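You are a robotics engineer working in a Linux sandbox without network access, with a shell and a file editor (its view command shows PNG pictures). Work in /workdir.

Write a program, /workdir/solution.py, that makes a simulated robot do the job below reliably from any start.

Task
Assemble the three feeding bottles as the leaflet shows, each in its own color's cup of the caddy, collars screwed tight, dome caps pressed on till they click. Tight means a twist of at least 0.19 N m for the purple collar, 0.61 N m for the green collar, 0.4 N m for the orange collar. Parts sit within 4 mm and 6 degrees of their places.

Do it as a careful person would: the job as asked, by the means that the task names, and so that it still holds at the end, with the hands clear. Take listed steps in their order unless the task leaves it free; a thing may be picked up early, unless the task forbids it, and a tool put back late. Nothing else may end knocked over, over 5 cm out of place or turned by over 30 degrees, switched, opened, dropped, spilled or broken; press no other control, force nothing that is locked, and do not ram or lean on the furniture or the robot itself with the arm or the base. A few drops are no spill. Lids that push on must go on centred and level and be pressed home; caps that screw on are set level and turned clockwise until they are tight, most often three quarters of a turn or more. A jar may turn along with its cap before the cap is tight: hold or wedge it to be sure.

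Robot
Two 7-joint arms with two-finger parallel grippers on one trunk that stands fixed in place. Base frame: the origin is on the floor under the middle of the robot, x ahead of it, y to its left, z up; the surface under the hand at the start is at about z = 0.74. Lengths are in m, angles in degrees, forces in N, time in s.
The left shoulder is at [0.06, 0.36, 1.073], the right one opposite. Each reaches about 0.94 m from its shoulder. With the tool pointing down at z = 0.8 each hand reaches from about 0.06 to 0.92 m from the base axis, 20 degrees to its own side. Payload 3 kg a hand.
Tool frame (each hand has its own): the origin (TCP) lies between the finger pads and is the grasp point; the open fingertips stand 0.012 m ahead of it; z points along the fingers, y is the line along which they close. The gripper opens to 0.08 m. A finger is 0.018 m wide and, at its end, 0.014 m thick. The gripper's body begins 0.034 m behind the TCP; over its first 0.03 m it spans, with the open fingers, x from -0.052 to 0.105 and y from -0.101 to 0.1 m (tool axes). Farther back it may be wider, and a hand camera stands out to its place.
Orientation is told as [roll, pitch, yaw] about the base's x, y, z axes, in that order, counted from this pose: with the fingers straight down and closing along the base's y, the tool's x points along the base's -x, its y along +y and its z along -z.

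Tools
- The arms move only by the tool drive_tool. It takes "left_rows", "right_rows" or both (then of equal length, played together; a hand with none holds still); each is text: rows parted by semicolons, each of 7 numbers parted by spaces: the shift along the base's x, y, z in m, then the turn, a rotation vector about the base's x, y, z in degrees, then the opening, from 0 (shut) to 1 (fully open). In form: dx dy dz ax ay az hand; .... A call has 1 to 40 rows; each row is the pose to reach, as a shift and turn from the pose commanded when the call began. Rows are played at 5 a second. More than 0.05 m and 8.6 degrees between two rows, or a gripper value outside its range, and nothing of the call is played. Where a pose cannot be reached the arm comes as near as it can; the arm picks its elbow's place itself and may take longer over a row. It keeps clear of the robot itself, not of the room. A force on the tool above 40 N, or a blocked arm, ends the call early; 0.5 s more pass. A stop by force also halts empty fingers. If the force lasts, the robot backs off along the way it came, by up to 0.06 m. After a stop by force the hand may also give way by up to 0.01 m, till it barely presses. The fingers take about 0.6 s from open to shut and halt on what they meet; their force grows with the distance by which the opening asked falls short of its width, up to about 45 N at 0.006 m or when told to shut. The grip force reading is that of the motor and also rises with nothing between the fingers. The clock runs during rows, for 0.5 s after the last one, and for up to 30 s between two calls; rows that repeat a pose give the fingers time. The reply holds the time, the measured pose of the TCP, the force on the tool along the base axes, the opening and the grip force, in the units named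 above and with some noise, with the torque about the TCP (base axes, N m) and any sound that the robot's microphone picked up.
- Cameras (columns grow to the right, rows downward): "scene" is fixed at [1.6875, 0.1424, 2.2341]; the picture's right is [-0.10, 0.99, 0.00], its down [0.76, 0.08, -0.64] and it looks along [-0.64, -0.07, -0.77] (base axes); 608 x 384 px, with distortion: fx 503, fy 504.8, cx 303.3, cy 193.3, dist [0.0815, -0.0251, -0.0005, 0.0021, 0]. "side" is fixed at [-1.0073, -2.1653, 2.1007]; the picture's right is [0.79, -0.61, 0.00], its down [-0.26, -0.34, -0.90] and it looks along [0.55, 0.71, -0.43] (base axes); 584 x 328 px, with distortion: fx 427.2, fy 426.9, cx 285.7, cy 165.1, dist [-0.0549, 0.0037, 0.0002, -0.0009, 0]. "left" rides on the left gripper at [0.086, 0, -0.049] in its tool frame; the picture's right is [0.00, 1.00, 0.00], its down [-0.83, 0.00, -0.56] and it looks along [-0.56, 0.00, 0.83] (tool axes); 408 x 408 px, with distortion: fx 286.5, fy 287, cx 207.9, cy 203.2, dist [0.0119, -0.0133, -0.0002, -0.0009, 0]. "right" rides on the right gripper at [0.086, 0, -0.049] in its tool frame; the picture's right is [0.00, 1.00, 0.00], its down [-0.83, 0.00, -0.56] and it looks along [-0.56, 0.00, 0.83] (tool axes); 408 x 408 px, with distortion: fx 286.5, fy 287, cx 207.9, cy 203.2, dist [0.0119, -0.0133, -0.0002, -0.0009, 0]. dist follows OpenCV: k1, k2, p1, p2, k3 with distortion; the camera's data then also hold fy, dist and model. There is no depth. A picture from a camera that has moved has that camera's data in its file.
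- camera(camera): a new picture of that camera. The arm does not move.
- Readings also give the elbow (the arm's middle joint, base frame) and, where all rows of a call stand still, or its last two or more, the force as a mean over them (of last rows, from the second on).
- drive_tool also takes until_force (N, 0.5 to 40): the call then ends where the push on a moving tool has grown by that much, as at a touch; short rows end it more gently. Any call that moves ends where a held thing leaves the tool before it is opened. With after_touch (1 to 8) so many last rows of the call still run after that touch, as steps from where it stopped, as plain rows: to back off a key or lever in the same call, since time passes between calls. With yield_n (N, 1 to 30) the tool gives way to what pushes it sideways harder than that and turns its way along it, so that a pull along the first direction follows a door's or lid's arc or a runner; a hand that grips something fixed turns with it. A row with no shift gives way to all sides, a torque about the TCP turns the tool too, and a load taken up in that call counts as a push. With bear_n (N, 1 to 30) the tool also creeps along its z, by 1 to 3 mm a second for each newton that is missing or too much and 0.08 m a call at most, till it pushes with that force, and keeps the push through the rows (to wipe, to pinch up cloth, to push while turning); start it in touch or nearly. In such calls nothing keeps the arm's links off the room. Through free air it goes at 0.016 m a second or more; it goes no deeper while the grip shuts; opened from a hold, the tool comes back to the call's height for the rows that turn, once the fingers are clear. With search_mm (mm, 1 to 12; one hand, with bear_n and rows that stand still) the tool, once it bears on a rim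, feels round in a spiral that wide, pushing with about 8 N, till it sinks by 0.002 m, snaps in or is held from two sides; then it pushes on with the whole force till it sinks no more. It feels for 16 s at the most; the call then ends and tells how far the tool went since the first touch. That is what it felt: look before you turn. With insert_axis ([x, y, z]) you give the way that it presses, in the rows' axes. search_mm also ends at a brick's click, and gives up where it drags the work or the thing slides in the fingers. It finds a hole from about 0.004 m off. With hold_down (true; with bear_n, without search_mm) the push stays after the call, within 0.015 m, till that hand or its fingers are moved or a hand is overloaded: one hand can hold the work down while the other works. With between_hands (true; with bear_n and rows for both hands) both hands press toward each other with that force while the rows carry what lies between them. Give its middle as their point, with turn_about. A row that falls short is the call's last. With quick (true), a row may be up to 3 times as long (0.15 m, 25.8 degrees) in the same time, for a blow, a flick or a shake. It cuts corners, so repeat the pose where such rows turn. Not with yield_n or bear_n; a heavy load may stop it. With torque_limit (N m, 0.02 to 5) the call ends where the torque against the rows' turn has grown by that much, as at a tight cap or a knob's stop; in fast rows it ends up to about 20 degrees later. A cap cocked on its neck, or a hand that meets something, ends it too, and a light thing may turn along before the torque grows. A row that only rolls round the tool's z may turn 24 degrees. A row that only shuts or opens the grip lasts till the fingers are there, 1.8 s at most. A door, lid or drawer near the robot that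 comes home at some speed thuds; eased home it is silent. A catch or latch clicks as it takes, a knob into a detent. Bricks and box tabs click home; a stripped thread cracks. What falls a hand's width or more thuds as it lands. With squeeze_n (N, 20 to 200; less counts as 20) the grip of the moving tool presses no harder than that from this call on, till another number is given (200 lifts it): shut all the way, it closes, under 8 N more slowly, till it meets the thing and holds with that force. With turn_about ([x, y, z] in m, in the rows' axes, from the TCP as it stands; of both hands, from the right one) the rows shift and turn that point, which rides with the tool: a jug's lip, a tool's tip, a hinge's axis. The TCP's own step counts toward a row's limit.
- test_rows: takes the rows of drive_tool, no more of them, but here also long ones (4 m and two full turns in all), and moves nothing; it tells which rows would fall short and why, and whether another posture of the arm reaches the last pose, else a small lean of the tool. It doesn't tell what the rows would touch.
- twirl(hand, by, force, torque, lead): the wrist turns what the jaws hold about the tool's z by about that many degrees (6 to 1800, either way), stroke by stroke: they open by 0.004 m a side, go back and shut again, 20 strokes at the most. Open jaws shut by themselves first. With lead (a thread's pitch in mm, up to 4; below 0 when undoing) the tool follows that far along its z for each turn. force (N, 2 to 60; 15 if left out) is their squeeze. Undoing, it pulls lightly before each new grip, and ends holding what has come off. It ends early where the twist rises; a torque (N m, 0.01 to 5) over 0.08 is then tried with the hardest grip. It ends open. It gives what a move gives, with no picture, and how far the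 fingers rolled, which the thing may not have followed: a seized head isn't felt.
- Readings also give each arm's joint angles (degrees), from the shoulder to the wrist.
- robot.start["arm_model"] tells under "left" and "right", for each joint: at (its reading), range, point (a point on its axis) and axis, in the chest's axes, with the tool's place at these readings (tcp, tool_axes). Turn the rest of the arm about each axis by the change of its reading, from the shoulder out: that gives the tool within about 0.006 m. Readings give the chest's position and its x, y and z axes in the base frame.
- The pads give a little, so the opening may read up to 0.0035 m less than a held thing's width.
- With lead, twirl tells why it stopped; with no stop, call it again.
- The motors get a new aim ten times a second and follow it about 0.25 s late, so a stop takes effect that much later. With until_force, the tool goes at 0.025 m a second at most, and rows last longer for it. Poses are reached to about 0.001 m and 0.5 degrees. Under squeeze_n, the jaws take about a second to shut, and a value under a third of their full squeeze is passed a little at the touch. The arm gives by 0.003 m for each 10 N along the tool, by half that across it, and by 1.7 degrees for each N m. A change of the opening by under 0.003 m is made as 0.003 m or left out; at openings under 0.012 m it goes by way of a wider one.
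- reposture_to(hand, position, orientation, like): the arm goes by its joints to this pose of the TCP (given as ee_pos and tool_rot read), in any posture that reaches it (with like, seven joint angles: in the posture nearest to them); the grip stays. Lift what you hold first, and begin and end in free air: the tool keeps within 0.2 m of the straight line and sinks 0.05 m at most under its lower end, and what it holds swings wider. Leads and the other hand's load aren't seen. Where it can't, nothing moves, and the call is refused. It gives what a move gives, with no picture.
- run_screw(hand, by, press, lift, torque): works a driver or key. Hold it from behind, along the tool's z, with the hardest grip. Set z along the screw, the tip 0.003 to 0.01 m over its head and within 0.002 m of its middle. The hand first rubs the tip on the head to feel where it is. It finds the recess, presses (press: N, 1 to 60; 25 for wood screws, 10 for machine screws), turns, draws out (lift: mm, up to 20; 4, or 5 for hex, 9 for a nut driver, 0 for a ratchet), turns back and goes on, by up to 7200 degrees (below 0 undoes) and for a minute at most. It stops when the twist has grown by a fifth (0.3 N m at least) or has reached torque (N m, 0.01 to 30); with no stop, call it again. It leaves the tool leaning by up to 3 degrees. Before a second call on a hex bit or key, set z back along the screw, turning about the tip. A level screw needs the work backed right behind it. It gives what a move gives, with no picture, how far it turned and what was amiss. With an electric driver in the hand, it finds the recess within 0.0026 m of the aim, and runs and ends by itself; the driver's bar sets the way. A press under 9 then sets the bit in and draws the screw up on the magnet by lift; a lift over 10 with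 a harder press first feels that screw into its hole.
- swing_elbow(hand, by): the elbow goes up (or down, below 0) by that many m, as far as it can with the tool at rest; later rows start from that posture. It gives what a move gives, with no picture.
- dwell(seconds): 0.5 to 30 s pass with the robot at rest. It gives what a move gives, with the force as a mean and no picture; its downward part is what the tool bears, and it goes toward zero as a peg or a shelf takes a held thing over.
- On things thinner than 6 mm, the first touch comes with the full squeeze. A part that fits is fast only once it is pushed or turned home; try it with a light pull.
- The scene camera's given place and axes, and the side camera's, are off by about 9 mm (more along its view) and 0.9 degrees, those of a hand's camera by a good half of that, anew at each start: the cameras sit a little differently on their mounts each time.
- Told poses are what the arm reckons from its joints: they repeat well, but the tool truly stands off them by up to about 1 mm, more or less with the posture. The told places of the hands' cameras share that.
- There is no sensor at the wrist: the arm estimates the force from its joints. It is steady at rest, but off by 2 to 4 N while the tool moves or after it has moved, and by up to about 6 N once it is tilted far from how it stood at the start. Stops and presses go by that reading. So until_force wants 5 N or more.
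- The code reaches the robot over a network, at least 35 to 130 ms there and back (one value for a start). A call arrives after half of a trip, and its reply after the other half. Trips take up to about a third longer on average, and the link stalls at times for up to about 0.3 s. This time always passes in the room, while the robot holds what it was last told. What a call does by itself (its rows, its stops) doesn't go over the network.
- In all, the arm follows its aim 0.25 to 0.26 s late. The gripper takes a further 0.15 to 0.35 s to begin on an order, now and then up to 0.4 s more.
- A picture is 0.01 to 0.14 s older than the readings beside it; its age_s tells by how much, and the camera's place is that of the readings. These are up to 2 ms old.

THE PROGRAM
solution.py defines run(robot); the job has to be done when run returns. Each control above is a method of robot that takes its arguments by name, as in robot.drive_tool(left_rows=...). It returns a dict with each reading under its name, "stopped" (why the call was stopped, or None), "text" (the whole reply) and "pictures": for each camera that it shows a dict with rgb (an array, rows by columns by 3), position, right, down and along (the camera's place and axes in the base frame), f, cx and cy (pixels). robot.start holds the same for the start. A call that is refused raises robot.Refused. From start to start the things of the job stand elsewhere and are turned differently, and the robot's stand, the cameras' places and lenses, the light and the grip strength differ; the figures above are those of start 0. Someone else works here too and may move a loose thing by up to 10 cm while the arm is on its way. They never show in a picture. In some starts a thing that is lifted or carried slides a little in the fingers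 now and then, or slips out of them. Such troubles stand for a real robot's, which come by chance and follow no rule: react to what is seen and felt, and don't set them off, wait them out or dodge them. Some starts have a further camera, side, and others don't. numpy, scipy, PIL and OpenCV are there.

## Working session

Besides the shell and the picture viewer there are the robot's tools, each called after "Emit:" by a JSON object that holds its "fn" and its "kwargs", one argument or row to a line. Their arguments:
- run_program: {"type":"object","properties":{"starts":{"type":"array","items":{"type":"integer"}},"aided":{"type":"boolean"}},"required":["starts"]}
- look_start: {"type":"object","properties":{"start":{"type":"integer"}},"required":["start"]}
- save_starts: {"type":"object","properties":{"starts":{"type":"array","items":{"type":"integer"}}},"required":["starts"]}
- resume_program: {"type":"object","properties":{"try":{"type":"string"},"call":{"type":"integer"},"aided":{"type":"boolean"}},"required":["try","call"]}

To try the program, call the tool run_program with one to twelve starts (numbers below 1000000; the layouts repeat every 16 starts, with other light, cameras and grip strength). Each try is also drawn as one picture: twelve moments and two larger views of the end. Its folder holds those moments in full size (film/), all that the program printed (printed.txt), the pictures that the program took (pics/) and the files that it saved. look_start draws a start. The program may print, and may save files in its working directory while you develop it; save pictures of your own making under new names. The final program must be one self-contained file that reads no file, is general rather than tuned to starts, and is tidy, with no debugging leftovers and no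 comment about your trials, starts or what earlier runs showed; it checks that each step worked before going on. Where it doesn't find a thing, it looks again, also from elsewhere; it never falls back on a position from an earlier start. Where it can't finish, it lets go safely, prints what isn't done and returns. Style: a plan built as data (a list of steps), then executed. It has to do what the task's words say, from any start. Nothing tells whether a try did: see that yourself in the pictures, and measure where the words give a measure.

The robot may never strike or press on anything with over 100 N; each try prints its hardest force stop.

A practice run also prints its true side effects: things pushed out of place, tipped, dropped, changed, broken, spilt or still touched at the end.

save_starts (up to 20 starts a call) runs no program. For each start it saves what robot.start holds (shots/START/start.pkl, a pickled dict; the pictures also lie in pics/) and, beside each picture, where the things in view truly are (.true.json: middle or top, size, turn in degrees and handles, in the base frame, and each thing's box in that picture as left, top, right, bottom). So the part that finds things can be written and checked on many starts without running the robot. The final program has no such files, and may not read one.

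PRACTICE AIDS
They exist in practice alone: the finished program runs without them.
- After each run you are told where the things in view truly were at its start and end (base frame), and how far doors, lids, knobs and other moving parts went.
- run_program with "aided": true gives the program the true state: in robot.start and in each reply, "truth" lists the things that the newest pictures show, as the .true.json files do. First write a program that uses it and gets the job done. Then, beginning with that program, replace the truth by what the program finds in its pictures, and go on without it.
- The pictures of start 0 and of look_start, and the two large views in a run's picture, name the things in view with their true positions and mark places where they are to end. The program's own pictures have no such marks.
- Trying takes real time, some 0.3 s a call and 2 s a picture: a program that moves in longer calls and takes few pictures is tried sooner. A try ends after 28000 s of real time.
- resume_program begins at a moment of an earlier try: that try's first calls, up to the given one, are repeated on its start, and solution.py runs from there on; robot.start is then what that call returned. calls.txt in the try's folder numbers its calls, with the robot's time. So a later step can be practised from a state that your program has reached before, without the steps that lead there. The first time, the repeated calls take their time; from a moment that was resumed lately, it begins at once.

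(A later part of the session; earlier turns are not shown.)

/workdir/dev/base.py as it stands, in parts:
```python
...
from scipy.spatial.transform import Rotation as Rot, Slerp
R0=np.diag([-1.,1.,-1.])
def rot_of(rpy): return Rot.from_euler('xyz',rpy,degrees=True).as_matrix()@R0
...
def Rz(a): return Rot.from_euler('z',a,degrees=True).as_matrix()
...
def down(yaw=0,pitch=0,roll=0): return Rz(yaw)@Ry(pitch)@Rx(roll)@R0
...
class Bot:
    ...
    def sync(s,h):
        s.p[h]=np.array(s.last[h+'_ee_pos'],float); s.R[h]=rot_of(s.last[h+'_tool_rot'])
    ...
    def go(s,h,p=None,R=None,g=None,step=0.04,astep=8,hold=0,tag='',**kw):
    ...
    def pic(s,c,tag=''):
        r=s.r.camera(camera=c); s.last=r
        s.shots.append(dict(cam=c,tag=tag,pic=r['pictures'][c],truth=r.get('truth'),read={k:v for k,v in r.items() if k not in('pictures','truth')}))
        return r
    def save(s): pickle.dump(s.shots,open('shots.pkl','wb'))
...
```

Emit:
{"fn": "resume_program", "kwargs": {
  "try": "005_start1",
  "call": 32,
  "aided": true
}}

```text
start 1: the program ran to its end; ended at 73 s after 30 calls; force stops 0; side effects: fb purple collar is still touched; picture: runs/007_start1/film.png
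truly, at the start (base frame, m): bottle caddy middle [0.713, 0.005, 0.758], turned -101.0 degrees; purple feeding bottle middle [0.601, 0.236, 0.793], turned -83.0 degrees; bottle nipple middle [0.44, -0.191, 0.762], turned -79.0 degrees; green feeding bottle middle [0.677, -0.269, 0.793], turned -176.0 degrees; bottle nipple middle [0.556, -0.012, 0.762], turned 144.0 degrees; orange feeding bottle middle [0.737, 0.198, 0.793], turned -93.0 degrees; bottle nipple middle [0.629, -0.177, 0.762], turned 44.0 degrees; purple collar middle [0.53, -0.211, 0.752], turned -79.0 degrees; purple dome cap middle [0.442, 0.124, 0.76], turned 144.0 degrees; green collar middle [0.498, 0.229, 0.752], turned -3.0 degrees; green dome cap middle [0.726, -0.179, 0.76], turned -27.0 degrees; orange collar middle [0.764, -0.329, 0.752], turned -59.0 degrees; orange dome cap middle [0.6, 0.088, 0.76], turned -15.0 degrees; leaflet middle [0.902, 0.075, 0.873], turned -88.0 degrees
truly, at the end (base frame, m): bottle caddy middle [0.713, 0.004, 0.758], turned -101.0 degrees; purple feeding bottle middle [0.731, 0.085, 0.802], turned -92.0 degrees; bottle nipple middle [0.44, -0.191, 0.762], turned -79.0 degrees; green feeding bottle middle [0.677, -0.269, 0.793], turned -176.0 degrees; bottle nipple middle [0.732, 0.084, 0.872], turned 132.0 degrees; orange feeding bottle middle [0.737, 0.198, 0.793], turned -93.0 degrees; bottle nipple middle [0.629, -0.177, 0.762], turned 44.0 degrees; purple collar middle [0.731, 0.085, 0.86], turned 161.0 degrees; purple dome cap middle [0.442, 0.124, 0.76], turned 144.0 degrees; green collar middle [0.498, 0.229, 0.752], turned -3.0 degrees; green dome cap middle [0.726, -0.179, 0.76], turned -27.0 degrees; orange collar middle [0.764, -0.329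, 0.752], turned -59.0 degrees; orange dome cap middle [0.6, 0.088, 0.76], turned -15.0 degrees; leaflet middle [0.902, 0.075, 0.873], turned -88.0 degrees
01.0 0 [0.74, 0.775]
      T purple feeding bottle [0.73, 0.086, 0.802] -89.0 0 [0.749, 0.856]
      T bottle nipple [0.731, 0.085, 0.872] 135.0 0 [0.849, 0.895]
      T purple collar [0.73, 0.085, 0.861] -80.0 0 [0.849, 0.874]
[66.3] turn left p=[0.7297, 0.0858, 0.8685] r=[0.3, -0.1, -29.9] F=[1.6, 2.0, 4.9] T=[0.05, 0.05, -0.09] w=0.0525 gf=33.8 q=[13.8, 44.8, 11.0, 82.9, -10.0, 53.0, -2.2] stop=None
      T bottle caddy [0.713, 0.004, 0.758] -101.0 0 [0.74, 0.775]
      T purple feeding bottle [0.73, 0.085, 0.803] -90.0 0 [0.749, 0.856]
      T bottle nipple [0.73, 0.085, 0.872] 134.0 0 [0.849, 0.895]
      T purple collar [0.73, 0.085, 0.861] -109.0 0 [0.849, 0.874]
[69.1] press left p=[0.7319, 0.0854, 0.8683] r=[0.2, -0.7, -30.2] F=[-3.9, 5.8, 28.9] T=[0.09, 0.09, -0.14] w=0.0525 gf=33.0 q=[13.7, 45.1, 11.1, 82.6, -10.0, 52.5, -2.6] stop=None
      T bottle caddy [0.713, 0.004, 0.758] -101.0 0 [0.74, 0.776]
      T purple feeding bottle [0.731, 0.085, 0.803] -91.0 1 [0.749, 0.856]
      T bottle nipple [0.733, 0.085, 0.872] 134.0 1 [0.849, 0.895]
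      T purple collar [0.732, 0.085, 0.861] -109.0 1 [0.848, 0.874]
[70.5] turn left p=[0.7319, 0.0847, 0.8684] r=[0.3, -0.6, -60.0] F=[-3.4, 5.6, 27.3] T=[-0.19, 0.1, -0.02] w=0.0525 gf=33.4 q=[9.5, 46.0, 16.5, 82.3, -14.6, 53.3, -30.1] stop=None
      T bottle caddy [0.713, 0.004, 0.758] -101.0 0 [0.74, 0.776]
      T purple feeding bottle [0.731, 0.085, 0.803] -91.0 1 [0.749, 0.856]
      T bottle nipple [0.733, 0.084, 0.872] 133.0 1 [0.849, 0.895]
      T purple collar [0.732, 0.084, 0.861] -139.0 1 [0.848, 0.874]
[71.9] turn left p=[0.731, 0.0842, 0.8679] r=[0.3, -0.4, -90.4] F=[-4.0, 4.3, 27.0] T=[-0.26, 0.27, -0.13] w=0.0525 gf=33.1 q=[5.6, 47.1, 21.9, 81.9, -19.3, 54.3, -58.0] stop=None
      T bottle caddy [0.713, 0.004, 0.758] -101.0 0 [0.74, 0.775]
      T purple feeding bottle [0.731, 0.085, 0.803] -92.0 1 [0.749, 0.856]
      T bottle nipple [0.732, 0.083, 0.872] 133.0 1 [0.849, 0.895]
      T purple collar [0.731, 0.083, 0.86] -170.0 1 [0.848, 0.873]
[73.3] turn left p=[0.7313, 0.0854, 0.8673] r=[0.0, 0.0, -120.0] F=[-2.9, 6.7, 28.4] T=[0.1, 0.64, -0.03] w=0.0525 gf=32.9 q=[2.2, 48.6, 26.7, 81.2, -24.0, 55.9, -85.4] stop=None
      T bottle caddy [0.713, 0.004, 0.758] -101.0 0 [0.74, 0.776]
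      T purple feeding bottle [0.731, 0.085, 0.802] -92.0 1 [0.749, 0.856]
      T bottle nipple [0.732, 0.084, 0.872] 132.0 1 [0.849, 0.895]
      T purple collar [0.731, 0.085, 0.86] 161.0 1 [0.847, 0.873]
```

```bash
cd /workdir; tail -2 runs/007_start1/calls.txt; cat > dev/e5.py <<'E'
def tr(b,names):
    print('      T',[(t['name'],t['centre'],t['yaw'],t['tilt']) for t in b.last.get('truth') or [] if any(n in t['name'] for n in names) and np.hypot(t['centre'][0]-0.72,t['centre'][1]-0.05)<0.07])
def run(robot):
    b=Bot(robot); h='left'
    def look(tag): b.pic(h,tag); tr(b,['caddy','purple f','purple coll'])
    for s in range(2):
        b.go(h,g=0.85,hold=2); b.sync(h)
        b.go(h,[0.730,0.085,b.p[h][2]],R=down(75),astep=8)
        b.go(h,g=0,hold=3,squeeze_n=60); b.go(h,hold=10,bear_n=28,tag='press'); look('t')
        for k in range(6):
            b.go(h,R=Rz(-30)@b.R[h],bear_n=28,astep=5,tag='turn'); look('t')
    b.save()
E
cat dev/base.py dev/e5.py > solution.py
```

```text
61 73.3 s drive_tool
62 73.4 s camera
```

Emit:
{"fn": "resume_program", "kwargs": {
  "try": "007_start1",
  "call": 62,
  "aided": true
}}

```text
start 1: the program ran to its end; ended at 100 s after 34 calls; force stops 0; side effects: fb purple collar is still touched; fb green teat is still touched; picture: runs/008_start1/film.png
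truly, at the start (base frame, m): bottle caddy middle [0.713, 0.005, 0.758], turned -101.0 degrees; purple feeding bottle middle [0.601, 0.236, 0.793], turned -83.0 degrees; bottle nipple middle [0.44, -0.191, 0.762], turned -79.0 degrees; green feeding bottle middle [0.677, -0.269, 0.793], turned -176.0 degrees; bottle nipple middle [0.556, -0.012, 0.762], turned 144.0 degrees; orange feeding bottle middle [0.737, 0.198, 0.793], turned -93.0 degrees; bottle nipple middle [0.629, -0.177, 0.762], turned 44.0 degrees; purple collar middle [0.53, -0.211, 0.752], turned -79.0 degrees; purple dome cap middle [0.442, 0.124, 0.76], turned 144.0 degrees; green collar middle [0.498, 0.229, 0.752], turned -3.0 degrees; green dome cap middle [0.726, -0.179, 0.76], turned -27.0 degrees; orange collar middle [0.764, -0.329, 0.752], turned -59.0 degrees; orange dome cap middle [0.6, 0.088, 0.76], turned -15.0 degrees; leaflet middle [0.902, 0.075, 0.873], turned -88.0 degrees
truly, at the end (base frame, m): bottle caddy middle [0.713, 0.003, 0.758], turned -101.0 degrees; purple feeding bottle middle [0.73, 0.085, 0.802], turned -93.0 degrees; bottle nipple middle [0.44, -0.191, 0.762], turned -79.0 degrees; green feeding bottle middle [0.677, -0.269, 0.793], turned -176.0 degrees; bottle nipple middle [0.73, 0.084, 0.871], turned 130.0 degrees; orange feeding bottle middle [0.737, 0.198, 0.793], turned -93.0 degrees; bottle nipple middle [0.629, -0.177, 0.762], turned 44.0 degrees; purple collar middle [0.73, 0.085, 0.86], turned 162.0 degrees; green collar middle [0.498, 0.229, 0.752], turned -3.0 degrees; green dome cap middle [0.726, -0.179, 0.76], turned -27.0 degrees; orange collar middle [0.764, -0.329, 0.752], turned -59.0 degrees; orange dome cap middle [0.6, 0.088, 0.76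], turned -15.0 degrees; leaflet middle [0.902, 0.075, 0.873], turned -88.0 degrees
52, 0.8585] r=[-0.7, 0.6, 97.3] F=[0.2, 0.7, 5.7] T=[-0.2, -0.12, -0.05] w=0.0538 gf=34.1 q=[-24.8, 90.0, 88.9, 78.4, -90.1, 88.0, -209.1] stop=None
    >> left hand out of reach, approached as far as the arm can: row 1 (row 1: joint 7 at its end (1 is at the shoulder); short by 0.0 m and 5.0 degrees)
      T [('bottle caddy', [0.713, 0.003, 0.758], -101.0, 0), ('purple feeding bottle', [0.73, 0.085, 0.802], -93.0, 0), ('purple collar', [0.73, 0.085, 0.86], 161.0, 0)]
[97.1] turn left p=[0.7304, 0.0852, 0.8585] r=[-0.7, 0.6, 97.3] F=[0.2, 0.6, 5.9] T=[-0.19, -0.11, -0.04] w=0.0538 gf=33.7 q=[-24.8, 90.0, 88.9, 78.4, -90.1, 88.0, -209.1] stop=None
    >> left hand out of reach, approached as far as the arm can: row 1 (row 1: joint 7 at its end (1 is at the shoulder); short by 0.0 m and 5.0 degrees)
      T [('bottle caddy', [0.713, 0.003, 0.758], -101.0, 0), ('purple feeding bottle', [0.73, 0.085, 0.802], -93.0, 0), ('purple collar', [0.73, 0.085, 0.86], 161.0, 0)]
[97.9] turn left p=[0.7304, 0.0852, 0.8585] r=[-0.7, 0.6, 97.3] F=[-0.2, 1.0, 6.5] T=[-0.13, -0.05, -0.04] w=0.0538 gf=34.1 q=[-24.8, 90.0, 88.9, 78.4, -90.1, 88.0, -209.1] stop=None
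    >> left hand out of reach, approached as far as the arm can: row 1 (row 1: joint 7 at its end (1 is at the shoulder); short by 0.0 m and 5.0 degrees)
      T [('bottle caddy', [0.713, 0.003, 0.758], -101.0, 0), ('purple feeding bottle', [0.73, 0.085, 0.802], -93.0, 0), ('purple collar', [0.73, 0.085, 0.86], 161.0, 0)]
[98.7] turn left p=[0.7304, 0.0852, 0.8585] r=[-0.7, 0.6, 97.3] F=[-0.3, 0.9, 6.6] T=[-0.12, -0.08, -0.05] w=0.0538 gf=33.8 q=[-24.8, 90.0, 88.9, 78.4, -90.1, 88.0, -209.1] stop=None
    >> left hand out of reach, approached as far as the arm can: row 1 (row 1: joint 7 at its end (1 is at the shoulder); short by 0.0 m and 5.0 degrees)
      T [('bottle caddy', [0.713, 0.003, 0.758], -101.0, 0), ('purple feeding bottle', [0.73, 0.085, 0.802], -93.0, 0), ('purple collar', [0.73, 0.085, 0.86], 162.0, 0)]
[99.5] turn left p=[0.7304, 0.0852, 0.8585] r=[-0.7, 0.6, 97.3] F=[-0.1, 0.9, 6.3] T=[-0.11, -0.06, -0.04] w=0.0538 gf=33.8 q=[-24.8, 90.0, 88.9, 78.4, -90.1, 88.1, -209.1] stop=None
    >> left hand out of reach, approached as far as the arm can: row 1 (row 1: joint 7 at its end (1 is at the shoulder); short by 0.0 m and 5.0 degrees)
      T [('bottle caddy', [0.713, 0.003, 0.758], -101.0, 0), ('purple feeding bottle', [0.73, 0.085, 0.802], -93.0, 0), ('purple collar', [0.73, 0.085, 0.86], 162.0, 0)]
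```

```bash
cd /workdir; cat runs/008_start1/printed.txt | sed 's/q=\[.*\] //' | cut -c1-230
```

```text
[75.7]  left p=[0.7316, 0.0848, 0.8678] r=[-0.1, -0.1, -120.0] F=[0.5, 0.2, -0.5] T=[-0.05, 0.0, -0.15] w=0.0683 gf=0.1 stop=None
[80.2]  left p=[0.7274, 0.0857, 0.8557] r=[-0.2, 0.4, 97.4] F=[-0.1, 0.9, 8.5] T=[-0.14, -0.07, -0.01] w=0.0683 gf=0.0 stop=None
    >> left hand out of reach, approached as far as the arm can: row 19 (row 19: joint 7 at its end (1 is at the shoulder); short by 0.0 m and 7.0 degrees)
[82.0]  left p=[0.7292, 0.0858, 0.8577] r=[-0.6, 0.6, 97.3] F=[1.8, 0.4, 12.3] T=[-0.09, -0.32, -0.08] w=0.0538 gf=33.6 stop=None
[84.7] press left p=[0.7297, 0.0855, 0.8572] r=[-0.5, 0.6, 97.3] F=[-3.0, 1.7, 29.6] T=[0.1, -0.08, -0.1] w=0.0538 gf=34.2 stop=None
      T [('bottle caddy', [0.713, 0.003, 0.758], -101.0, 0), ('purple feeding bottle', [0.729, 0.085, 0.802], -93.0, 0), ('purple collar', [0.729, 0.085, 0.86], 161.0, 0)]
[85.5] turn left p=[0.7293, 0.0854, 0.8572] r=[-0.7, 0.6, 97.3] F=[0.2, 3.2, 29.2] T=[0.02, -0.08, -0.1] w=0.0538 gf=34.5 stop=None
    >> left hand out of reach, approached as far as the arm can: row 1 (row 1: joint 7 at its end (1 is at the shoulder); short by 0.0 m and 4.0 degrees)
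      T [('bottle caddy', [0.713, 0.003, 0.758], -101.0, 0), ('purple feeding bottle', [0.729, 0.085, 0.802], -93.0, 0), ('purple collar', [0.729, 0.085, 0.86], 162.0, 0)]
[86.3] turn left p=[0.7294, 0.0854, 0.8572] r=[-0.7, 0.6, 97.3] F=[0.9, 2.8, 29.3] T=[-0.05, -0.14, -0.07] w=0.0538 gf=33.9 stop=None
    >> left hand out of reach, approached as far as the arm can: row 1 (row 1: joint 7 at its end (1 is at the shoulder); short by 0.0 m and 5.0 degrees)
      T [('bottle caddy', [0.713, 0.003, 0.758], -101.0, 0), ('purple feeding bottle', [0.729, 0.085, 0.802], -93.0, 0), ('purple collar', [0.729, 0.085, 0.86], 162.0, 0)]
[87.2] turn left p=[0.7294, 0.0854, 0.8572] r=[-0.7, 0.7, 97.3] F=[0.5, 2.9, 29.0] T=[0.01, -0.05, -0.1] w=0.0538 gf=33.6 stop=None
    >> left hand out of reach, approached as far as the arm can: row 1 (row 1: joint 7 at its end (1 is at the shoulder); short by 0.0 m and 5.0 degrees)
      T [('bottle caddy', [0.713, 0.003, 0.758], -101.0, 0), ('purple feeding bottle', [0.729, 0.085, 0.802], -93.0, 0), ('purple collar', [0.729, 0.085, 0.86], 162.0, 0)]
[88.0] turn left p=[0.7294, 0.0853, 0.8572] r=[-0.7, 0.7, 97.3] F=[0.7, 2.9, 28.9] T=[0.03, -0.06, -0.08] w=0.0538 gf=33.8 stop=None
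    >> left hand out of reach, approached as far as the arm can: row 1 (row 1: joint 7 at its end (1 is at the shoulder); short by 0.0 m and 5.0 degrees)
      T [('bottle caddy', [0.713, 0.003, 0.758], -101.0, 0), ('purple feeding bottle', [0.729, 0.085, 0.802], -93.0, 0), ('purple collar', [0.729, 0.085, 0.86], 162.0, 0)]
[88.8] turn left p=[0.7294, 0.0853, 0.8572] r=[-0.7, 0.7, 97.3] F=[0.6, 3.0, 29.0] T=[0.02, -0.07, -0.08] w=0.0538 gf=33.9 stop=None
    >> left hand out of reach, approached as far as the arm can: row 1 (row 1: joint 7 at its end (1 is at the shoulder); short by 0.0 m and 5.0 degrees)
      T [('bottle caddy', [0.713, 0.003, 0.758], -101.0, 0), ('purple feeding bottle', [0.729, 0.085, 0.802], -93.0, 0), ('purple collar', [0.729, 0.085, 0.86], 162.0, 0)]
[89.6] turn left p=[0.7295, 0.0853, 0.8572] r=[-0.7, 0.7, 97.3] F=[1.3, 2.5, 29.2] T=[-0.07, -0.14, -0.07] w=0.0538 gf=34.1 stop=None
    >> left hand out of reach, approached as far as the arm can: row 1 (row 1: joint 7 at its end (1 is at the shoulder); short by 0.0 m and 5.0 degrees)
      T [('bottle caddy', [0.713, 0.003, 0.758], -101.0, 0), ('purple feeding bottle', [0.729, 0.085, 0.802], -93.0, 0), ('purple collar', [0.729, 0.085, 0.86], 162.0, 0)]
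[91.4]  left p=[0.7306, 0.0853, 0.8584] r=[-0.8, 0.7, 97.2] F=[1.5, 2.7, 6.2] T=[-0.19, 0.19, -0.05] w=0.0678 gf=0.0 stop=None
[92.2]  left p=[0.7306, 0.0853, 0.8584] r=[-0.8, 0.7, 97.2] F=[2.1, 2.1, 2.2] T=[-0.23, 0.16, -0.03] w=0.0678 gf=0.1 stop=None
    >> left hand out of reach, approached as far as the arm can: row 1 (row 1: joint 7 at its end (1 is at the shoulder); short by 0.017 m and 7.0 degrees)
[93.9]  left p=[0.7305, 0.0852, 0.8585] r=[-0.7, 0.6, 97.3] F=[0.1, 0.8, 6.6] T=[-0.14, -0.08, -0.04] w=0.0538 gf=33.8 stop=None
[94.7] press left p=[0.7305, 0.0852, 0.8585] r=[-0.7, 0.6, 97.3] F=[0.3, 0.5, 5.6] T=[-0.18, -0.13, -0.05] w=0.0538 gf=33.9 stop=None
    >> left hand out of reach, approached as far as the arm can: row 1 (row 1: joint 7 at its end (1 is at the shoulder); short by 0.0 m and 0.0 degrees)
      T [('bottle caddy', [0.713, 0.003, 0.758], -101.0, 0), ('purple feeding bottle', [0.73, 0.085, 0.802], -93.0, 0), ('purple collar', [0.73, 0.085, 0.86], 161.0, 0)]
[95.5] turn left p=[0.7305, 0.0852, 0.8585] r=[-0.7, 0.6, 97.3] F=[0.3, 0.5, 5.9] T=[-0.19, -0.13, -0.04] w=0.0538 gf=33.8 stop=None
    >> left hand out of reach, approached as far as the arm can: row 1 (row 1: joint 7 at its end (1 is at the shoulder); short by 0.0 m and 5.0 degrees)
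      T [('bottle caddy', [0.713, 0.003, 0.758], -101.0, 0), ('purple feeding bottle', [0.73, 0.085, 0.802], -93.0, 0), ('purple collar', [0.73, 0.085, 0.86], 161.0, 0)]
[96.3] turn left p=[0.7304, 0.0852, 0.8585] r=[-0.7, 0.6, 97.3] F=[0.2, 0.7, 5.7] T=[-0.2, -0.12, -0.05] w=0.0538 gf=34.1 stop=None
    >> left hand out of reach, approached as far as the arm can: row 1 (row 1: joint 7 at its end (1 is at the shoulder); short by 0.0 m and 5.0 degrees)
      T [('bottle caddy', [0.713, 0.003, 0.758], -101.0, 0), ('purple feeding bottle', [0.73, 0.085, 0.802], -93.0, 0), ('purple collar', [0.73, 0.085, 0.86], 161.0, 0)]
[97.1] turn left p=[0.7304, 0.0852, 0.8585] r=[-0.7, 0.6, 97.3] F=[0.2, 0.6, 5.9] T=[-0.19, -0.11, -0.04] w=0.0538 gf=33.7 stop=None
    >> left hand out of reach, approached as far as the arm can: row 1 (row 1: joint 7 at its end (1 is at the shoulder); short by 0.0 m and 5.0 degrees)
      T [('bottle caddy', [0.713, 0.003, 0.758], -101.0, 0), ('purple feeding bottle', [0.73, 0.085, 0.802], -93.0, 0), ('purple collar', [0.73, 0.085, 0.86], 161.0, 0)]
[97.9] turn left p=[0.7304, 0.0852, 0.8585] r=[-0.7, 0.6, 97.3] F=[-0.2, 1.0, 6.5] T=[-0.13, -0.05, -0.04] w=0.0538 gf=34.1 stop=None
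    >> left hand out of reach, approached as far as the arm can: row 1 (row 1: joint 7 at its end (1 is at the shoulder); short by 0.0 m and 5.0 degrees)
      T [('bottle caddy', [0.713, 0.003, 0.758], -101.0, 0), ('purple feeding bottle', [0.73, 0.085, 0.802], -93.0, 0), ('purple collar', [0.73, 0.085, 0.86], 161.0, 0)]
[98.7] turn left p=[0.7304, 0.0852, 0.8585] r=[-0.7, 0.6, 97.3] F=[-0.3, 0.9, 6.6] T=[-0.12, -0.08, -0.05] w=0.0538 gf=33.8 stop=None
    >> left hand out of reach, approached as far as the arm can: row 1 (row 1: joint 7 at its end (1 is at the shoulder); short by 0.0 m and 5.0 degrees)
      T [('bottle caddy', [0.713, 0.003, 0.758], -101.0, 0), ('purple feeding bottle', [0.73, 0.085, 0.802], -93.0, 0), ('purple collar', [0.73, 0.085, 0.86], 162.0, 0)]
[99.5] turn left p=[0.7304, 0.0852, 0.8585] r=[-0.7, 0.6, 97.3] F=[-0.1, 0.9, 6.3] T=[-0.11, -0.06, -0.04] w=0.0538 gf=33.8 stop=None
    >> left hand out of reach, approached as far as the arm can: row 1 (row 1: joint 7 at its end (1 is at the shoulder); short by 0.0 m and 5.0 degrees)
      T [('bottle caddy', [0.713, 0.003, 0.758], -101.0, 0), ('purple feeding bottle', [0.73, 0.085, 0.802], -93.0, 0), ('purple collar', [0.73, 0.085, 0.86], 162.0, 0)]
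```

```bash
cd /workdir; python3 - <<'E'
s=open('dev/base.py').read()
s=s.replace("R0=np.diag","import builtins\n_log=open('log.txt','w')\ndef print(*a,**k): builtins.print(*a,file=_log,flush=True)\nR0=np.diag",1)
open('dev/base.py','w').write(s)
s=open('dev/e5.py').read()
s=s.replace("b.go(h,[0.730,0.085,b.p[h][2]],R=down(75),astep=8)","b.go(h,R=down(0)); b.go(h,[0.730,0.085,b.p[h][2]],R=down(75),astep=8)")
open('dev/e5.py','w').write(s)
E
cat dev/base.py dev/e5.py > solution.py
```

```text
(no output)
```

Emit:
{"fn": "resume_program", "kwargs": {
  "try": "007_start1",
  "call": 62,
  "aided": true
}}

```text
start 1: the program ran to its end; ended at 104 s after 36 calls; force stops 1, the hardest at 40 N; side effects: fb purple collar is still touched; picture: runs/009_start1/film.png
truly, at the start (base frame, m): bottle caddy middle [0.713, 0.005, 0.758], turned -101.0 degrees; purple feeding bottle middle [0.601, 0.236, 0.793], turned -83.0 degrees; bottle nipple middle [0.44, -0.191, 0.762], turned -79.0 degrees; green feeding bottle middle [0.677, -0.269, 0.793], turned -176.0 degrees; bottle nipple middle [0.556, -0.012, 0.762], turned 144.0 degrees; orange feeding bottle middle [0.737, 0.198, 0.793], turned -93.0 degrees; bottle nipple middle [0.629, -0.177, 0.762], turned 44.0 degrees; purple collar middle [0.53, -0.211, 0.752], turned -79.0 degrees; purple dome cap middle [0.442, 0.124, 0.76], turned 144.0 degrees; green collar middle [0.498, 0.229, 0.752], turned -3.0 degrees; green dome cap middle [0.726, -0.179, 0.76], turned -27.0 degrees; orange collar middle [0.764, -0.329, 0.752], turned -59.0 degrees; orange dome cap middle [0.6, 0.088, 0.76], turned -15.0 degrees; leaflet middle [0.902, 0.075, 0.873], turned -88.0 degrees
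truly, at the end (base frame, m): bottle caddy middle [0.714, 0.003, 0.758], turned -101.0 degrees; purple feeding bottle middle [0.732, 0.085, 0.802], turned -94.0 degrees; bottle nipple middle [0.44, -0.191, 0.762], turned -79.0 degrees; green feeding bottle middle [0.677, -0.269, 0.793], turned -176.0 degrees; bottle nipple middle [0.733, 0.084, 0.872], turned 130.0 degrees; orange feeding bottle middle [0.737, 0.198, 0.793], turned -93.0 degrees; bottle nipple middle [0.629, -0.177, 0.762], turned 44.0 degrees; purple collar middle [0.732, 0.085, 0.86], turned 156.0 degrees; green collar middle [0.498, 0.229, 0.752], turned -3.0 degrees; green dome cap middle [0.726, -0.179, 0.76], turned -27.0 degrees; orange collar middle [0.764, -0.329, 0.752], turned -59.0 degrees; orange dome cap middle [0.6, 0.088, 0.76], turned -15.0 degrees; leaflet middle [0.902, 0.075, 0.873], turned -88.0 degrees
```

```bash
cd /workdir; cat runs/009_start1/log.txt | sed 's/q=\[.*\] //;s/bottle caddy/cad/;s/purple feeding //;s/purple //' | cut -c1-170
```

```text
[75.8]  left p=[0.7317, 0.0848, 0.8677] r=[-0.1, -0.1, -120.0] F=[0.5, 0.2, -0.5] T=[-0.03, 0.01, -0.16] w=0.0683 gf=0.0 stop=None
[76.7]  left p=[0.7312, 0.0855, 0.8602] r=[-0.1, -0.1, -116.7] F=[0.5, 1.1, 0.8] T=[-0.2, -0.12, -0.14] w=0.0683 gf=0.0 stop=stopped in row 2 (left hand): the force on th
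    >> stops so far: 1, the hardest at 40 N | stopped in row 2 (left hand): the force on the tool passed its limit at 40 N (the readings are from after the stop); the com
[81.6]  left p=[0.7302, 0.0859, 0.8603] r=[-0.2, 0.0, 98.1] F=[-0.3, 1.6, -0.3] T=[-0.18, 0.01, -0.12] w=0.0683 gf=0.0 stop=None
    >> left hand out of reach, approached as far as the arm can: row 20 (row 20: joint 7 at its end (1 is at the shoulder); short by 0.001 m and 8.0 degrees) | stops so f
[83.3]  left p=[0.7307, 0.0858, 0.8606] r=[-0.2, 0.0, 98.1] F=[0.0, 1.6, 0.7] T=[-0.14, 0.03, -0.09] w=0.0533 gf=33.6 stop=None
    >> stops so far: 1, the hardest at 40 N
[86.1] press left p=[0.7312, 0.0849, 0.8604] r=[-0.3, 0.0, 98.1] F=[-2.6, 2.7, 28.8] T=[0.08, 0.3, -0.08] w=0.0533 gf=34.0 stop=None
    >> stops so far: 1, the hardest at 40 N
      T [('cad', [0.713, 0.003, 0.758], -101.0, 0), ('bottle', [0.731, 0.086, 0.802], -94.0, 0), ('collar', [0.731, 0.086, 0.86], 156.0, 0)]
[86.9] turn left p=[0.7313, 0.0848, 0.8604] r=[-0.3, 0.1, 98.1] F=[-2.4, 2.6, 29.7] T=[0.06, 0.28, -0.08] w=0.0533 gf=34.0 stop=None
    >> left hand out of reach, approached as far as the arm can: row 1 (row 1: joint 7 at its end (1 is at the shoulder); short by 0.0 m and 4.0 degrees) | stops so far: 
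      T [('cad', [0.713, 0.003, 0.758], -101.0, 0), ('bottle', [0.731, 0.086, 0.802], -94.0, 0), ('collar', [0.731, 0.085, 0.86], 156.0, 0)]
[87.7] turn left p=[0.7314, 0.0847, 0.8604] r=[-0.4, 0.1, 98.1] F=[-2.1, 2.4, 29.5] T=[0.1, 0.3, -0.08] w=0.0533 gf=34.2 stop=None
    >> left hand out of reach, approached as far as the arm can: row 1 (row 1: joint 7 at its end (1 is at the shoulder); short by 0.0 m and 5.0 degrees) | stops so far: 
      T [('cad', [0.713, 0.003, 0.758], -101.0, 0), ('bottle', [0.731, 0.085, 0.802], -94.0, 0), ('collar', [0.731, 0.085, 0.86], 156.0, 0)]
[88.5] turn left p=[0.7314, 0.0846, 0.8604] r=[-0.4, 0.1, 98.1] F=[-2.0, 2.2, 29.7] T=[0.04, 0.25, -0.1] w=0.0533 gf=33.8 stop=None
    >> left hand out of reach, approached as far as the arm can: row 1 (row 1: joint 7 at its end (1 is at the shoulder); short by 0.0 m and 4.0 degrees) | stops so far: 
      T [('cad', [0.713, 0.003, 0.758], -101.0, 0), ('bottle', [0.731, 0.085, 0.802], -94.0, 0), ('collar', [0.731, 0.085, 0.86], 156.0, 0)]
[89.3] turn left p=[0.7314, 0.0846, 0.8604] r=[-0.4, 0.1, 98.1] F=[-1.7, 1.9, 28.6] T=[0.02, 0.29, -0.07] w=0.0533 gf=34.0 stop=None
    >> left hand out of reach, approached as far as the arm can: row 1 (row 1: joint 7 at its end (1 is at the shoulder); short by 0.0 m and 4.0 degrees) | stops so far: 
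      T [('cad', [0.713, 0.003, 0.758], -101.0, 0), ('bottle', [0.731, 0.085, 0.802], -94.0, 0), ('collar', [0.731, 0.085, 0.86], 156.0, 0)]
[90.1] turn left p=[0.7314, 0.0846, 0.8604] r=[-0.4, 0.2, 98.1] F=[-1.6, 1.8, 28.1] T=[0.04, 0.24, -0.07] w=0.0533 gf=33.8 stop=None
    >> left hand out of reach, approached as far as the arm can: row 1 (row 1: joint 7 at its end (1 is at the shoulder); short by 0.0 m and 4.0 degrees) | stops so far: 
      T [('cad', [0.713, 0.003, 0.758], -101.0, 0), ('bottle', [0.731, 0.085, 0.802], -94.0, 0), ('collar', [0.731, 0.085, 0.86], 156.0, 0)]
[90.9] turn left p=[0.7314, 0.0846, 0.8604] r=[-0.4, 0.2, 98.1] F=[-2.2, 2.4, 28.8] T=[0.11, 0.31, -0.06] w=0.0533 gf=34.3 stop=None
    >> left hand out of reach, approached as far as the arm can: row 1 (row 1: joint 7 at its end (1 is at the shoulder); short by 0.0 m and 5.0 degrees) | stops so far: 
      T [('cad', [0.713, 0.003, 0.758], -101.0, 0), ('bottle', [0.731, 0.085, 0.802], -94.0, 0), ('collar', [0.731, 0.085, 0.86], 156.0, 0)]
[93.2]  left p=[0.732, 0.0849, 0.8606] r=[-0.4, 0.2, 98.2] F=[2.2, 2.1, -0.9] T=[-0.23, 0.23, -0.08] w=0.0685 gf=0.0 stop=None
    >> stops so far: 1, the hardest at 40 N
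[94.0]  left p=[0.732, 0.0849, 0.8606] r=[-0.4, 0.2, 98.2] F=[2.3, 2.1, -0.9] T=[-0.21, 0.22, -0.09] w=0.0685 gf=0.0 stop=None
    >> left hand out of reach, approached as far as the arm can: row 1 (row 1: joint 7 at its end (1 is at the shoulder); short by 0.016 m and 8.0 degrees) | stops so far
[94.7]  left p=[0.732, 0.0849, 0.8606] r=[-0.4, 0.2, 98.2] F=[2.3, 2.1, -0.9] T=[-0.23, 0.22, -0.08] w=0.0685 gf=0.1 stop=None
    >> left hand out of reach, approached as far as the arm can: row 1 (row 1: joint 7 at its end (1 is at the shoulder); short by 0.001 m and 8.0 degrees) | stops so far
[96.5]  left p=[0.732, 0.0849, 0.8606] r=[-0.4, 0.2, 98.2] F=[2.3, 2.1, -0.9] T=[-0.24, 0.24, -0.09] w=0.0533 gf=33.9 stop=None
    >> stops so far: 1, the hardest at 40 N
[99.2] press left p=[0.7329, 0.0844, 0.8603] r=[-0.2, 0.1, 98.2] F=[-3.0, 5.9, 28.2] T=[-0.04, 0.61, -0.07] w=0.0533 gf=33.8 stop=None
    >> stops so far: 1, the hardest at 40 N
      T [('cad', [0.714, 0.003, 0.758], -101.0, 0), ('bottle', [0.732, 0.085, 0.802], -94.0, 0), ('collar', [0.732, 0.085, 0.86], 156.0, 0)]
[100.0] turn left p=[0.7326, 0.0844, 0.8603] r=[-0.4, 0.2, 98.2] F=[-3.0, 5.8, 29.9] T=[-0.04, 0.51, -0.08] w=0.0533 gf=33.8 stop=None
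    >> left hand out of reach, approached as far as the arm can: row 1 (row 1: joint 7 at its end (1 is at the shoulder); short by 0.0 m and 5.0 degrees) | stops so far: 
      T [('cad', [0.714, 0.003, 0.758], -101.0, 0), ('bottle', [0.732, 0.085, 0.802], -94.0, 0), ('collar', [0.732, 0.085, 0.86], 156.0, 0)]
[100.9] turn left p=[0.7326, 0.0844, 0.8603] r=[-0.4, 0.2, 98.2] F=[-2.8, 5.6, 29.9] T=[-0.09, 0.46, -0.1] w=0.0533 gf=33.5 stop=None
    >> left hand out of reach, approached as far as the arm can: row 1 (row 1: joint 7 at its end (1 is at the shoulder); short by 0.0 m and 5.0 degrees) | stops so far: 
      T [('cad', [0.714, 0.003, 0.758], -101.0, 0), ('bottle', [0.732, 0.085, 0.802], -94.0, 0), ('collar', [0.732, 0.085, 0.86], 156.0, 0)]
[101.7] turn left p=[0.7326, 0.0843, 0.8603] r=[-0.4, 0.2, 98.2] F=[-2.6, 5.2, 28.4] T=[-0.09, 0.45, -0.09] w=0.0533 gf=33.9 stop=None
    >> left hand out of reach, approached as far as the arm can: row 1 (row 1: joint 7 at its end (1 is at the shoulder); short by 0.0 m and 5.0 degrees) | stops so far: 
      T [('cad', [0.714, 0.003, 0.758], -101.0, 0), ('bottle', [0.732, 0.085, 0.802], -94.0, 0), ('collar', [0.732, 0.085, 0.86], 156.0, 0)]
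[102.5] turn left p=[0.7326, 0.0843, 0.8603] r=[-0.4, 0.2, 98.2] F=[-3.0, 5.8, 30.2] T=[-0.07, 0.49, -0.09] w=0.0533 gf=33.8 stop=None
    >> left hand out of reach, approached as far as the arm can: row 1 (row 1: joint 7 at its end (1 is at the shoulder); short by 0.0 m and 5.0 degrees) | stops so far: 
      T [('cad', [0.714, 0.003, 0.758], -101.0, 0), ('bottle', [0.732, 0.085, 0.802], -94.0, 0), ('collar', [0.732, 0.085, 0.86], 156.0, 0)]
[103.3] turn left p=[0.7326, 0.0843, 0.8603] r=[-0.4, 0.3, 98.2] F=[-3.0, 5.7, 30.0] T=[-0.05, 0.51, -0.07] w=0.0533 gf=34.4 stop=None
    >> left hand out of reach, approached as far as the arm can: row 1 (row 1: joint 7 at its end (1 is at the shoulder); short by 0.0 m and 5.0 degrees) | stops so far: 
      T [('cad', [0.714, 0.003, 0.758], -101.0, 0), ('bottle', [0.732, 0.085, 0.802], -94.0, 0), ('collar', [0.732, 0.085, 0.86], 156.0, 0)]
[104.1] turn left p=[0.7326, 0.0843, 0.8603] r=[-0.4, 0.3, 98.2] F=[-2.9, 5.6, 29.8] T=[-0.08, 0.47, -0.09] w=0.0533 gf=34.3 stop=None
    >> left hand out of reach, approached as far as the arm can: row 1 (row 1: joint 7 at its end (1 is at the shoulder); short by 0.0 m and 5.0 degrees) | stops so far: 
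      T [('cad', [0.714, 0.003, 0.758], -101.0, 0), ('bottle', [0.732, 0.085, 0.802], -94.0, 0), ('collar', [0.732, 0.085, 0.86], 156.0, 0)]
```

```bash
cd /workdir; sed -n 44,49p runs/007_start1/calls.txt; grep 'collar down' runs/007_start1/printed.txt | cut -c1-150; cat > dev/e5.py <<'E'
def tr(b,names):
    print('      T',[(t['name'][-6:],t['centre'],t['yaw'],t['tilt']) for t in b.last.get('truth') or [] if any(n in t['name'] for n in names) and np.hypot(t['centre'][0]-0.72,t['centre'][1]-0.05)<0.07])
def run(robot):
    b=Bot(robot); h='left'
    def look(tag): b.pic(h,tag); tr(b,['caddy','purple f','purple coll'])
    p0=b.p[h].copy(); 
    b.go(h,g=0,hold=3,squeeze_n=200)
    b.go(h,p0-[0,0,0.003],step=0.002,tag='press')
    b.go(h,p0-[0,0,0.0045],R=down(-110),astep=8,tag='turn'); look('t')
    b.go(h,p0-[0,0,0.0015],tag='relax'); b.go(h,g=0.85,hold=2); b.go(h,R=down(-20)); b.go(h,R=down(70))
    b.go(h,g=0,hold=3); b.go(h,p0-[0,0,0.0115],step=0.002,tag='press'); look('t')
    for k in range(12):
        b.go(h,b.p[h]-[0,0,0.0001],R=Rz(-15)@b.R[h],astep=4,tag='turn'); look('t')
    b.save()
E
cat dev/base.py dev/e5.py > solution.py
```

```text
44 56.3 s drive_tool
45 56.3 s camera
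46 60.7 s drive_tool
47 60.8 s camera
48 62.1 s drive_tool
49 63.5 s drive_tool
[60.7] collar down left p=[0.7292, 0.0854, 0.8694] r=[0.1, 0.1, 59.6] F=[2.2, 1.5, -0.1] T=[-0.12, 0.12, 0.0] w=0.0525 gf=20.6 q=[26.0, 44.3, -4.8, 82
```

Emit:
{"fn": "resume_program", "kwargs": {
  "try": "007_start1",
  "call": 47,
  "aided": true
}}

```text
start 1: the program ran to its end; ended at 97 s after 35 calls; force stops 0; side effects: fb purple collar is still touched; picture: runs/010_start1/film.png
truly, at the start (base frame, m): bottle caddy middle [0.713, 0.005, 0.758], turned -101.0 degrees; purple feeding bottle middle [0.601, 0.236, 0.793], turned -83.0 degrees; bottle nipple middle [0.44, -0.191, 0.762], turned -79.0 degrees; green feeding bottle middle [0.677, -0.269, 0.793], turned -176.0 degrees; bottle nipple middle [0.556, -0.012, 0.762], turned 144.0 degrees; orange feeding bottle middle [0.737, 0.198, 0.793], turned -93.0 degrees; bottle nipple middle [0.629, -0.177, 0.762], turned 44.0 degrees; purple collar middle [0.53, -0.211, 0.752], turned -79.0 degrees; purple dome cap middle [0.442, 0.124, 0.76], turned 144.0 degrees; green collar middle [0.498, 0.229, 0.752], turned -3.0 degrees; green dome cap middle [0.726, -0.179, 0.76], turned -27.0 degrees; orange collar middle [0.764, -0.329, 0.752], turned -59.0 degrees; orange dome cap middle [0.6, 0.088, 0.76], turned -15.0 degrees; leaflet middle [0.902, 0.075, 0.873], turned -88.0 degrees
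truly, at the end (base frame, m): bottle caddy middle [0.713, 0.003, 0.758], turned -101.0 degrees; purple feeding bottle middle [0.73, 0.085, 0.803], turned -97.0 degrees; bottle nipple middle [0.44, -0.191, 0.762], turned -79.0 degrees; green feeding bottle middle [0.677, -0.269, 0.793], turned -176.0 degrees; bottle nipple middle [0.731, 0.084, 0.872], turned 128.0 degrees; orange feeding bottle middle [0.737, 0.198, 0.793], turned -93.0 degrees; bottle nipple middle [0.629, -0.177, 0.762], turned 44.0 degrees; purple collar middle [0.73, 0.085, 0.858], turned -9.0 degrees; green collar middle [0.498, 0.229, 0.752], turned -3.0 degrees; green dome cap middle [0.726, -0.179, 0.76], turned -27.0 degrees; orange collar middle [0.764, -0.329, 0.752], turned -59.0 degrees; orange dome cap middle [0.6, 0.088, 0.76], turned -15.0 degrees; leaflet middle [0.902, 0.075, 0.873], turned -88.0 degrees
```

```bash
cd /workdir; cat runs/010_start1/log.txt | sed 's/q=\[.*\] //' | cut -c1-150
```

```text
[62.1]  left p=[0.729, 0.0854, 0.8696] r=[0.1, 0.1, 59.6] F=[2.3, 1.4, -0.2] T=[-0.09, 0.12, -0.01] w=0.0525 gf=33.2 stop=None
[63.1] press left p=[0.7292, 0.0853, 0.8695] r=[0.2, 0.1, 59.6] F=[1.0, 2.1, 5.2] T=[-0.07, 0.23, 0.0] w=0.0525 gf=33.7 stop=None
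[68.0] turn left p=[0.7304, 0.0857, 0.8678] r=[0.0, 0.1, -109.8] F=[0.6, 1.6, 2.1] T=[0.17, -0.32, -0.08] w=0.0525 gf=33.5 stop=None
      T [(' caddy', [0.713, 0.004, 0.758], -101.0, 0), ('bottle', [0.73, 0.085, 0.802], -93.0, 0), ('collar', [0.73, 0.085, 0.86], 171.0, 0)]
[68.8] relax left p=[0.7296, 0.0856, 0.8678] r=[-0.1, 0.1, -109.8] F=[1.4, 0.4, -1.9] T=[0.26, -0.34, -0.06] w=0.0525 gf=33.2 stop=None
[70.2]  left p=[0.7289, 0.0847, 0.8679] r=[-0.1, 0.1, -109.8] F=[1.7, 1.5, -1.0] T=[-0.12, 0.16, -0.08] w=0.0685 gf=0.0 stop=None
[73.1]  left p=[0.7292, 0.0851, 0.8682] r=[-0.1, -0.2, -19.5] F=[1.5, 1.5, -0.5] T=[-0.16, 0.11, -0.06] w=0.0685 gf=0.0 stop=None
[76.1]  left p=[0.7289, 0.0853, 0.8685] r=[-0.1, 0.2, 70.4] F=[1.4, 0.3, -0.9] T=[0.05, 0.08, -0.03] w=0.0685 gf=0.1 stop=None
[77.8]  left p=[0.7288, 0.0853, 0.8677] r=[-0.1, 0.2, 70.3] F=[1.1, 1.0, -0.6] T=[-0.07, 0.07, 0.05] w=0.0525 gf=34.0 stop=None
[79.6] press left p=[0.7299, 0.085, 0.8672] r=[0.0, 0.2, 70.3] F=[-2.7, 1.7, 14.8] T=[0.07, 0.26, -0.04] w=0.0525 gf=34.1 stop=None
      T [(' caddy', [0.713, 0.004, 0.758], -101.0, 0), ('bottle', [0.73, 0.085, 0.802], -93.0, 0), ('collar', [0.73, 0.085, 0.86], 171.0, 0)]
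[81.0] turn left p=[0.7297, 0.085, 0.8671] r=[-0.1, 0.1, 55.6] F=[-3.2, 2.2, 14.3] T=[0.11, 0.16, -0.02] w=0.0525 gf=34.3 stop=None
      T [(' caddy', [0.713, 0.004, 0.758], -101.0, 0), ('bottle', [0.73, 0.085, 0.802], -94.0, 0), ('collar', [0.73, 0.085, 0.86], 156.0, 0)]
[82.4] turn left p=[0.7297, 0.0851, 0.8669] r=[-0.1, 0.1, 40.5] F=[-0.5, 4.3, 12.4] T=[-0.22, 0.35, -0.01] w=0.0525 gf=34.0 stop=None
      T [(' caddy', [0.713, 0.004, 0.758], -101.0, 0), ('bottle', [0.73, 0.085, 0.802], -94.0, 0), ('collar', [0.73, 0.085, 0.86], 141.0, 0)]
[83.8] turn left p=[0.7297, 0.0853, 0.8668] r=[0.0, 0.0, 25.4] F=[-1.5, 3.9, 14.6] T=[-0.16, 0.25, 0.02] w=0.0525 gf=34.3 stop=None
      T [(' caddy', [0.713, 0.004, 0.758], -101.0, 0), ('bottle', [0.73, 0.085, 0.802], -94.0, 0), ('collar', [0.73, 0.085, 0.86], 126.0, 0)]
[85.2] turn left p=[0.7298, 0.0853, 0.8666] r=[0.0, -0.2, 10.2] F=[-1.9, 4.0, 13.5] T=[0.12, 0.21, -0.07] w=0.0525 gf=33.9 stop=None
      T [(' caddy', [0.713, 0.004, 0.758], -101.0, 0), ('bottle', [0.73, 0.085, 0.802], -95.0, 0), ('collar', [0.73, 0.085, 0.859], 111.0, 0)]
[86.7] turn left p=[0.7301, 0.0856, 0.8665] r=[0.0, -0.3, -4.5] F=[0.0, 4.5, 12.9] T=[0.07, 0.34, -0.08] w=0.0525 gf=33.5 stop=None
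      T [(' caddy', [0.713, 0.004, 0.758], -101.0, 0), ('bottle', [0.73, 0.085, 0.802], -95.0, 0), ('collar', [0.731, 0.085, 0.859], 96.0, 0)]
[88.2] turn left p=[0.7304, 0.0857, 0.8665] r=[0.2, -0.4, -19.7] F=[-1.5, 2.8, 14.0] T=[0.0, -0.05, 0.06] w=0.0525 gf=34.0 stop=None
      T [(' caddy', [0.713, 0.004, 0.758], -101.0, 0), ('bottle', [0.731, 0.085, 0.803], -95.0, 1), ('collar', [0.731, 0.085, 0.859], 81.0, 0)]
[89.6] turn left p=[0.7305, 0.0857, 0.8664] r=[0.1, -0.3, -34.3] F=[0.4, 2.3, 14.0] T=[0.05, 0.03, -0.1] w=0.0525 gf=33.7 stop=None
      T [(' caddy', [0.713, 0.003, 0.758], -101.0, 0), ('bottle', [0.731, 0.085, 0.803], -96.0, 1), ('collar', [0.731, 0.085, 0.859], 66.0, 1)]
[91.0] turn left p=[0.7304, 0.0856, 0.8662] r=[0.2, -0.3, -49.6] F=[0.0, 2.8, 13.2] T=[0.07, -0.07, -0.05] w=0.0525 gf=34.0 stop=None
      T [(' caddy', [0.713, 0.003, 0.758], -101.0, 0), ('bottle', [0.73, 0.085, 0.803], -96.0, 1), ('collar', [0.731, 0.085, 0.859], 51.0, 1)]
[92.4] turn left p=[0.7306, 0.0853, 0.8662] r=[0.1, -0.2, -64.8] F=[0.5, 5.3, 12.7] T=[-0.23, 0.12, -0.05] w=0.0525 gf=34.3 stop=None
      T [(' caddy', [0.713, 0.003, 0.758], -101.0, 0), ('bottle', [0.73, 0.085, 0.803], -96.0, 1), ('collar', [0.731, 0.084, 0.859], 36.0, 1)]
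[93.8] turn left p=[0.7306, 0.0852, 0.866] r=[0.0, -0.1, -79.4] F=[-0.3, 3.6, 13.5] T=[-0.02, 0.32, -0.08] w=0.0525 gf=33.9 stop=None
      T [(' caddy', [0.713, 0.003, 0.758], -101.0, 0), ('bottle', [0.73, 0.085, 0.803], -96.0, 1), ('collar', [0.731, 0.084, 0.859], 21.0, 1)]
[95.2] turn left p=[0.7302, 0.0853, 0.8655] r=[0.1, -0.3, -94.6] F=[0.5, 2.0, 11.9] T=[0.1, 0.2, -0.08] w=0.0525 gf=33.9 stop=None
      T [(' caddy', [0.713, 0.003, 0.758], -101.0, 0), ('bottle', [0.73, 0.085, 0.803], -97.0, 1), ('collar', [0.73, 0.084, 0.858], 6.0, 1)]
[96.6] turn left p=[0.7303, 0.0857, 0.8653] r=[0.1, -0.4, -109.7] F=[-0.5, 3.8, 13.5] T=[-0.23, 0.03, -0.09] w=0.0525 gf=33.5 stop=None
      T [(' caddy', [0.713, 0.003, 0.758], -101.0, 0), ('bottle', [0.73, 0.085, 0.803], -97.0, 1), ('collar', [0.73, 0.085, 0.858], -9.0, 1)]
```

```bash
cd /workdir; tail -1 runs/010_start1/calls.txt; cat > dev/e5.py <<'E'
def tr(b,names):
    print('      T',[(t['name'][-6:],t['centre'],t['yaw'],t['tilt']) for t in b.last.get('truth') or [] if any(n in t['name'] for n in names) and np.hypot(t['centre'][0]-0.72,t['centre'][1]-0.05)<0.07])
def run(robot):
    b=Bot(robot); h='left'
    def look(tag): b.pic(h,tag); tr(b,['purple f','purple coll'])
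    b.g[h]=0
    b.go(h,b.p[h]+[0,0,0.009],tag='relax'); b.go(h,g=0.85,hold=2); b.sync(h); b.go(h,R=down(-20)); b.go(h,[0.730,0.085,0.866],R=down(70))
    b.go(h,g=0,hold=3); b.go(h,hold=12,bear_n=30,tag='press'); look('t')
    for k in range(12):
        b.go(h,R=Rz(-15)@b.R[h],astep=4,bear_n=30,tag='turn'); look('t')
    b.save()
E
cat dev/base.py dev/e5.py > solution.py
```

```text
82 96.7 s camera
```

Emit:
{"fn": "resume_program", "kwargs": {
  "try": "010_start1",
  "call": 82,
  "aided": true
}}

```text
start 1: the program ran to its end; ended at 127 s after 31 calls; force stops 0; side effects: fb purple collar is still touched; picture: runs/011_start1/film.png
truly, at the start (base frame, m): bottle caddy middle [0.713, 0.005, 0.758], turned -101.0 degrees; purple feeding bottle middle [0.601, 0.236, 0.793], turned -83.0 degrees; bottle nipple middle [0.44, -0.191, 0.762], turned -79.0 degrees; green feeding bottle middle [0.677, -0.269, 0.793], turned -176.0 degrees; bottle nipple middle [0.556, -0.012, 0.762], turned 144.0 degrees; orange feeding bottle middle [0.737, 0.198, 0.793], turned -93.0 degrees; bottle nipple middle [0.629, -0.177, 0.762], turned 44.0 degrees; purple collar middle [0.53, -0.211, 0.752], turned -79.0 degrees; purple dome cap middle [0.442, 0.124, 0.76], turned 144.0 degrees; green collar middle [0.498, 0.229, 0.752], turned -3.0 degrees; green dome cap middle [0.726, -0.179, 0.76], turned -27.0 degrees; orange collar middle [0.764, -0.329, 0.752], turned -59.0 degrees; orange dome cap middle [0.6, 0.088, 0.76], turned -15.0 degrees; leaflet middle [0.902, 0.075, 0.873], turned -88.0 degrees
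truly, at the end (base frame, m): bottle caddy middle [0.713, 0.003, 0.758], turned -101.0 degrees; purple feeding bottle middle [0.731, 0.085, 0.803], turned -97.0 degrees; bottle nipple middle [0.44, -0.191, 0.762], turned -79.0 degrees; green feeding bottle middle [0.677, -0.269, 0.793], turned -176.0 degrees; bottle nipple middle [0.732, 0.083, 0.872], turned 127.0 degrees; orange feeding bottle middle [0.737, 0.198, 0.793], turned -93.0 degrees; bottle nipple middle [0.629, -0.177, 0.762], turned 44.0 degrees; purple collar middle [0.731, 0.084, 0.856], turned 173.0 degrees; green collar middle [0.498, 0.229, 0.752], turned -3.0 degrees; green dome cap middle [0.726, -0.179, 0.76], turned -27.0 degrees; orange collar middle [0.764, -0.329, 0.752], turned -59.0 degrees; orange dome cap middle [0.6, 0.088, 0.76], turned -15.0 degrees; leaflet middle [0.902, 0.075, 0.873], turned -88.0 degrees
```

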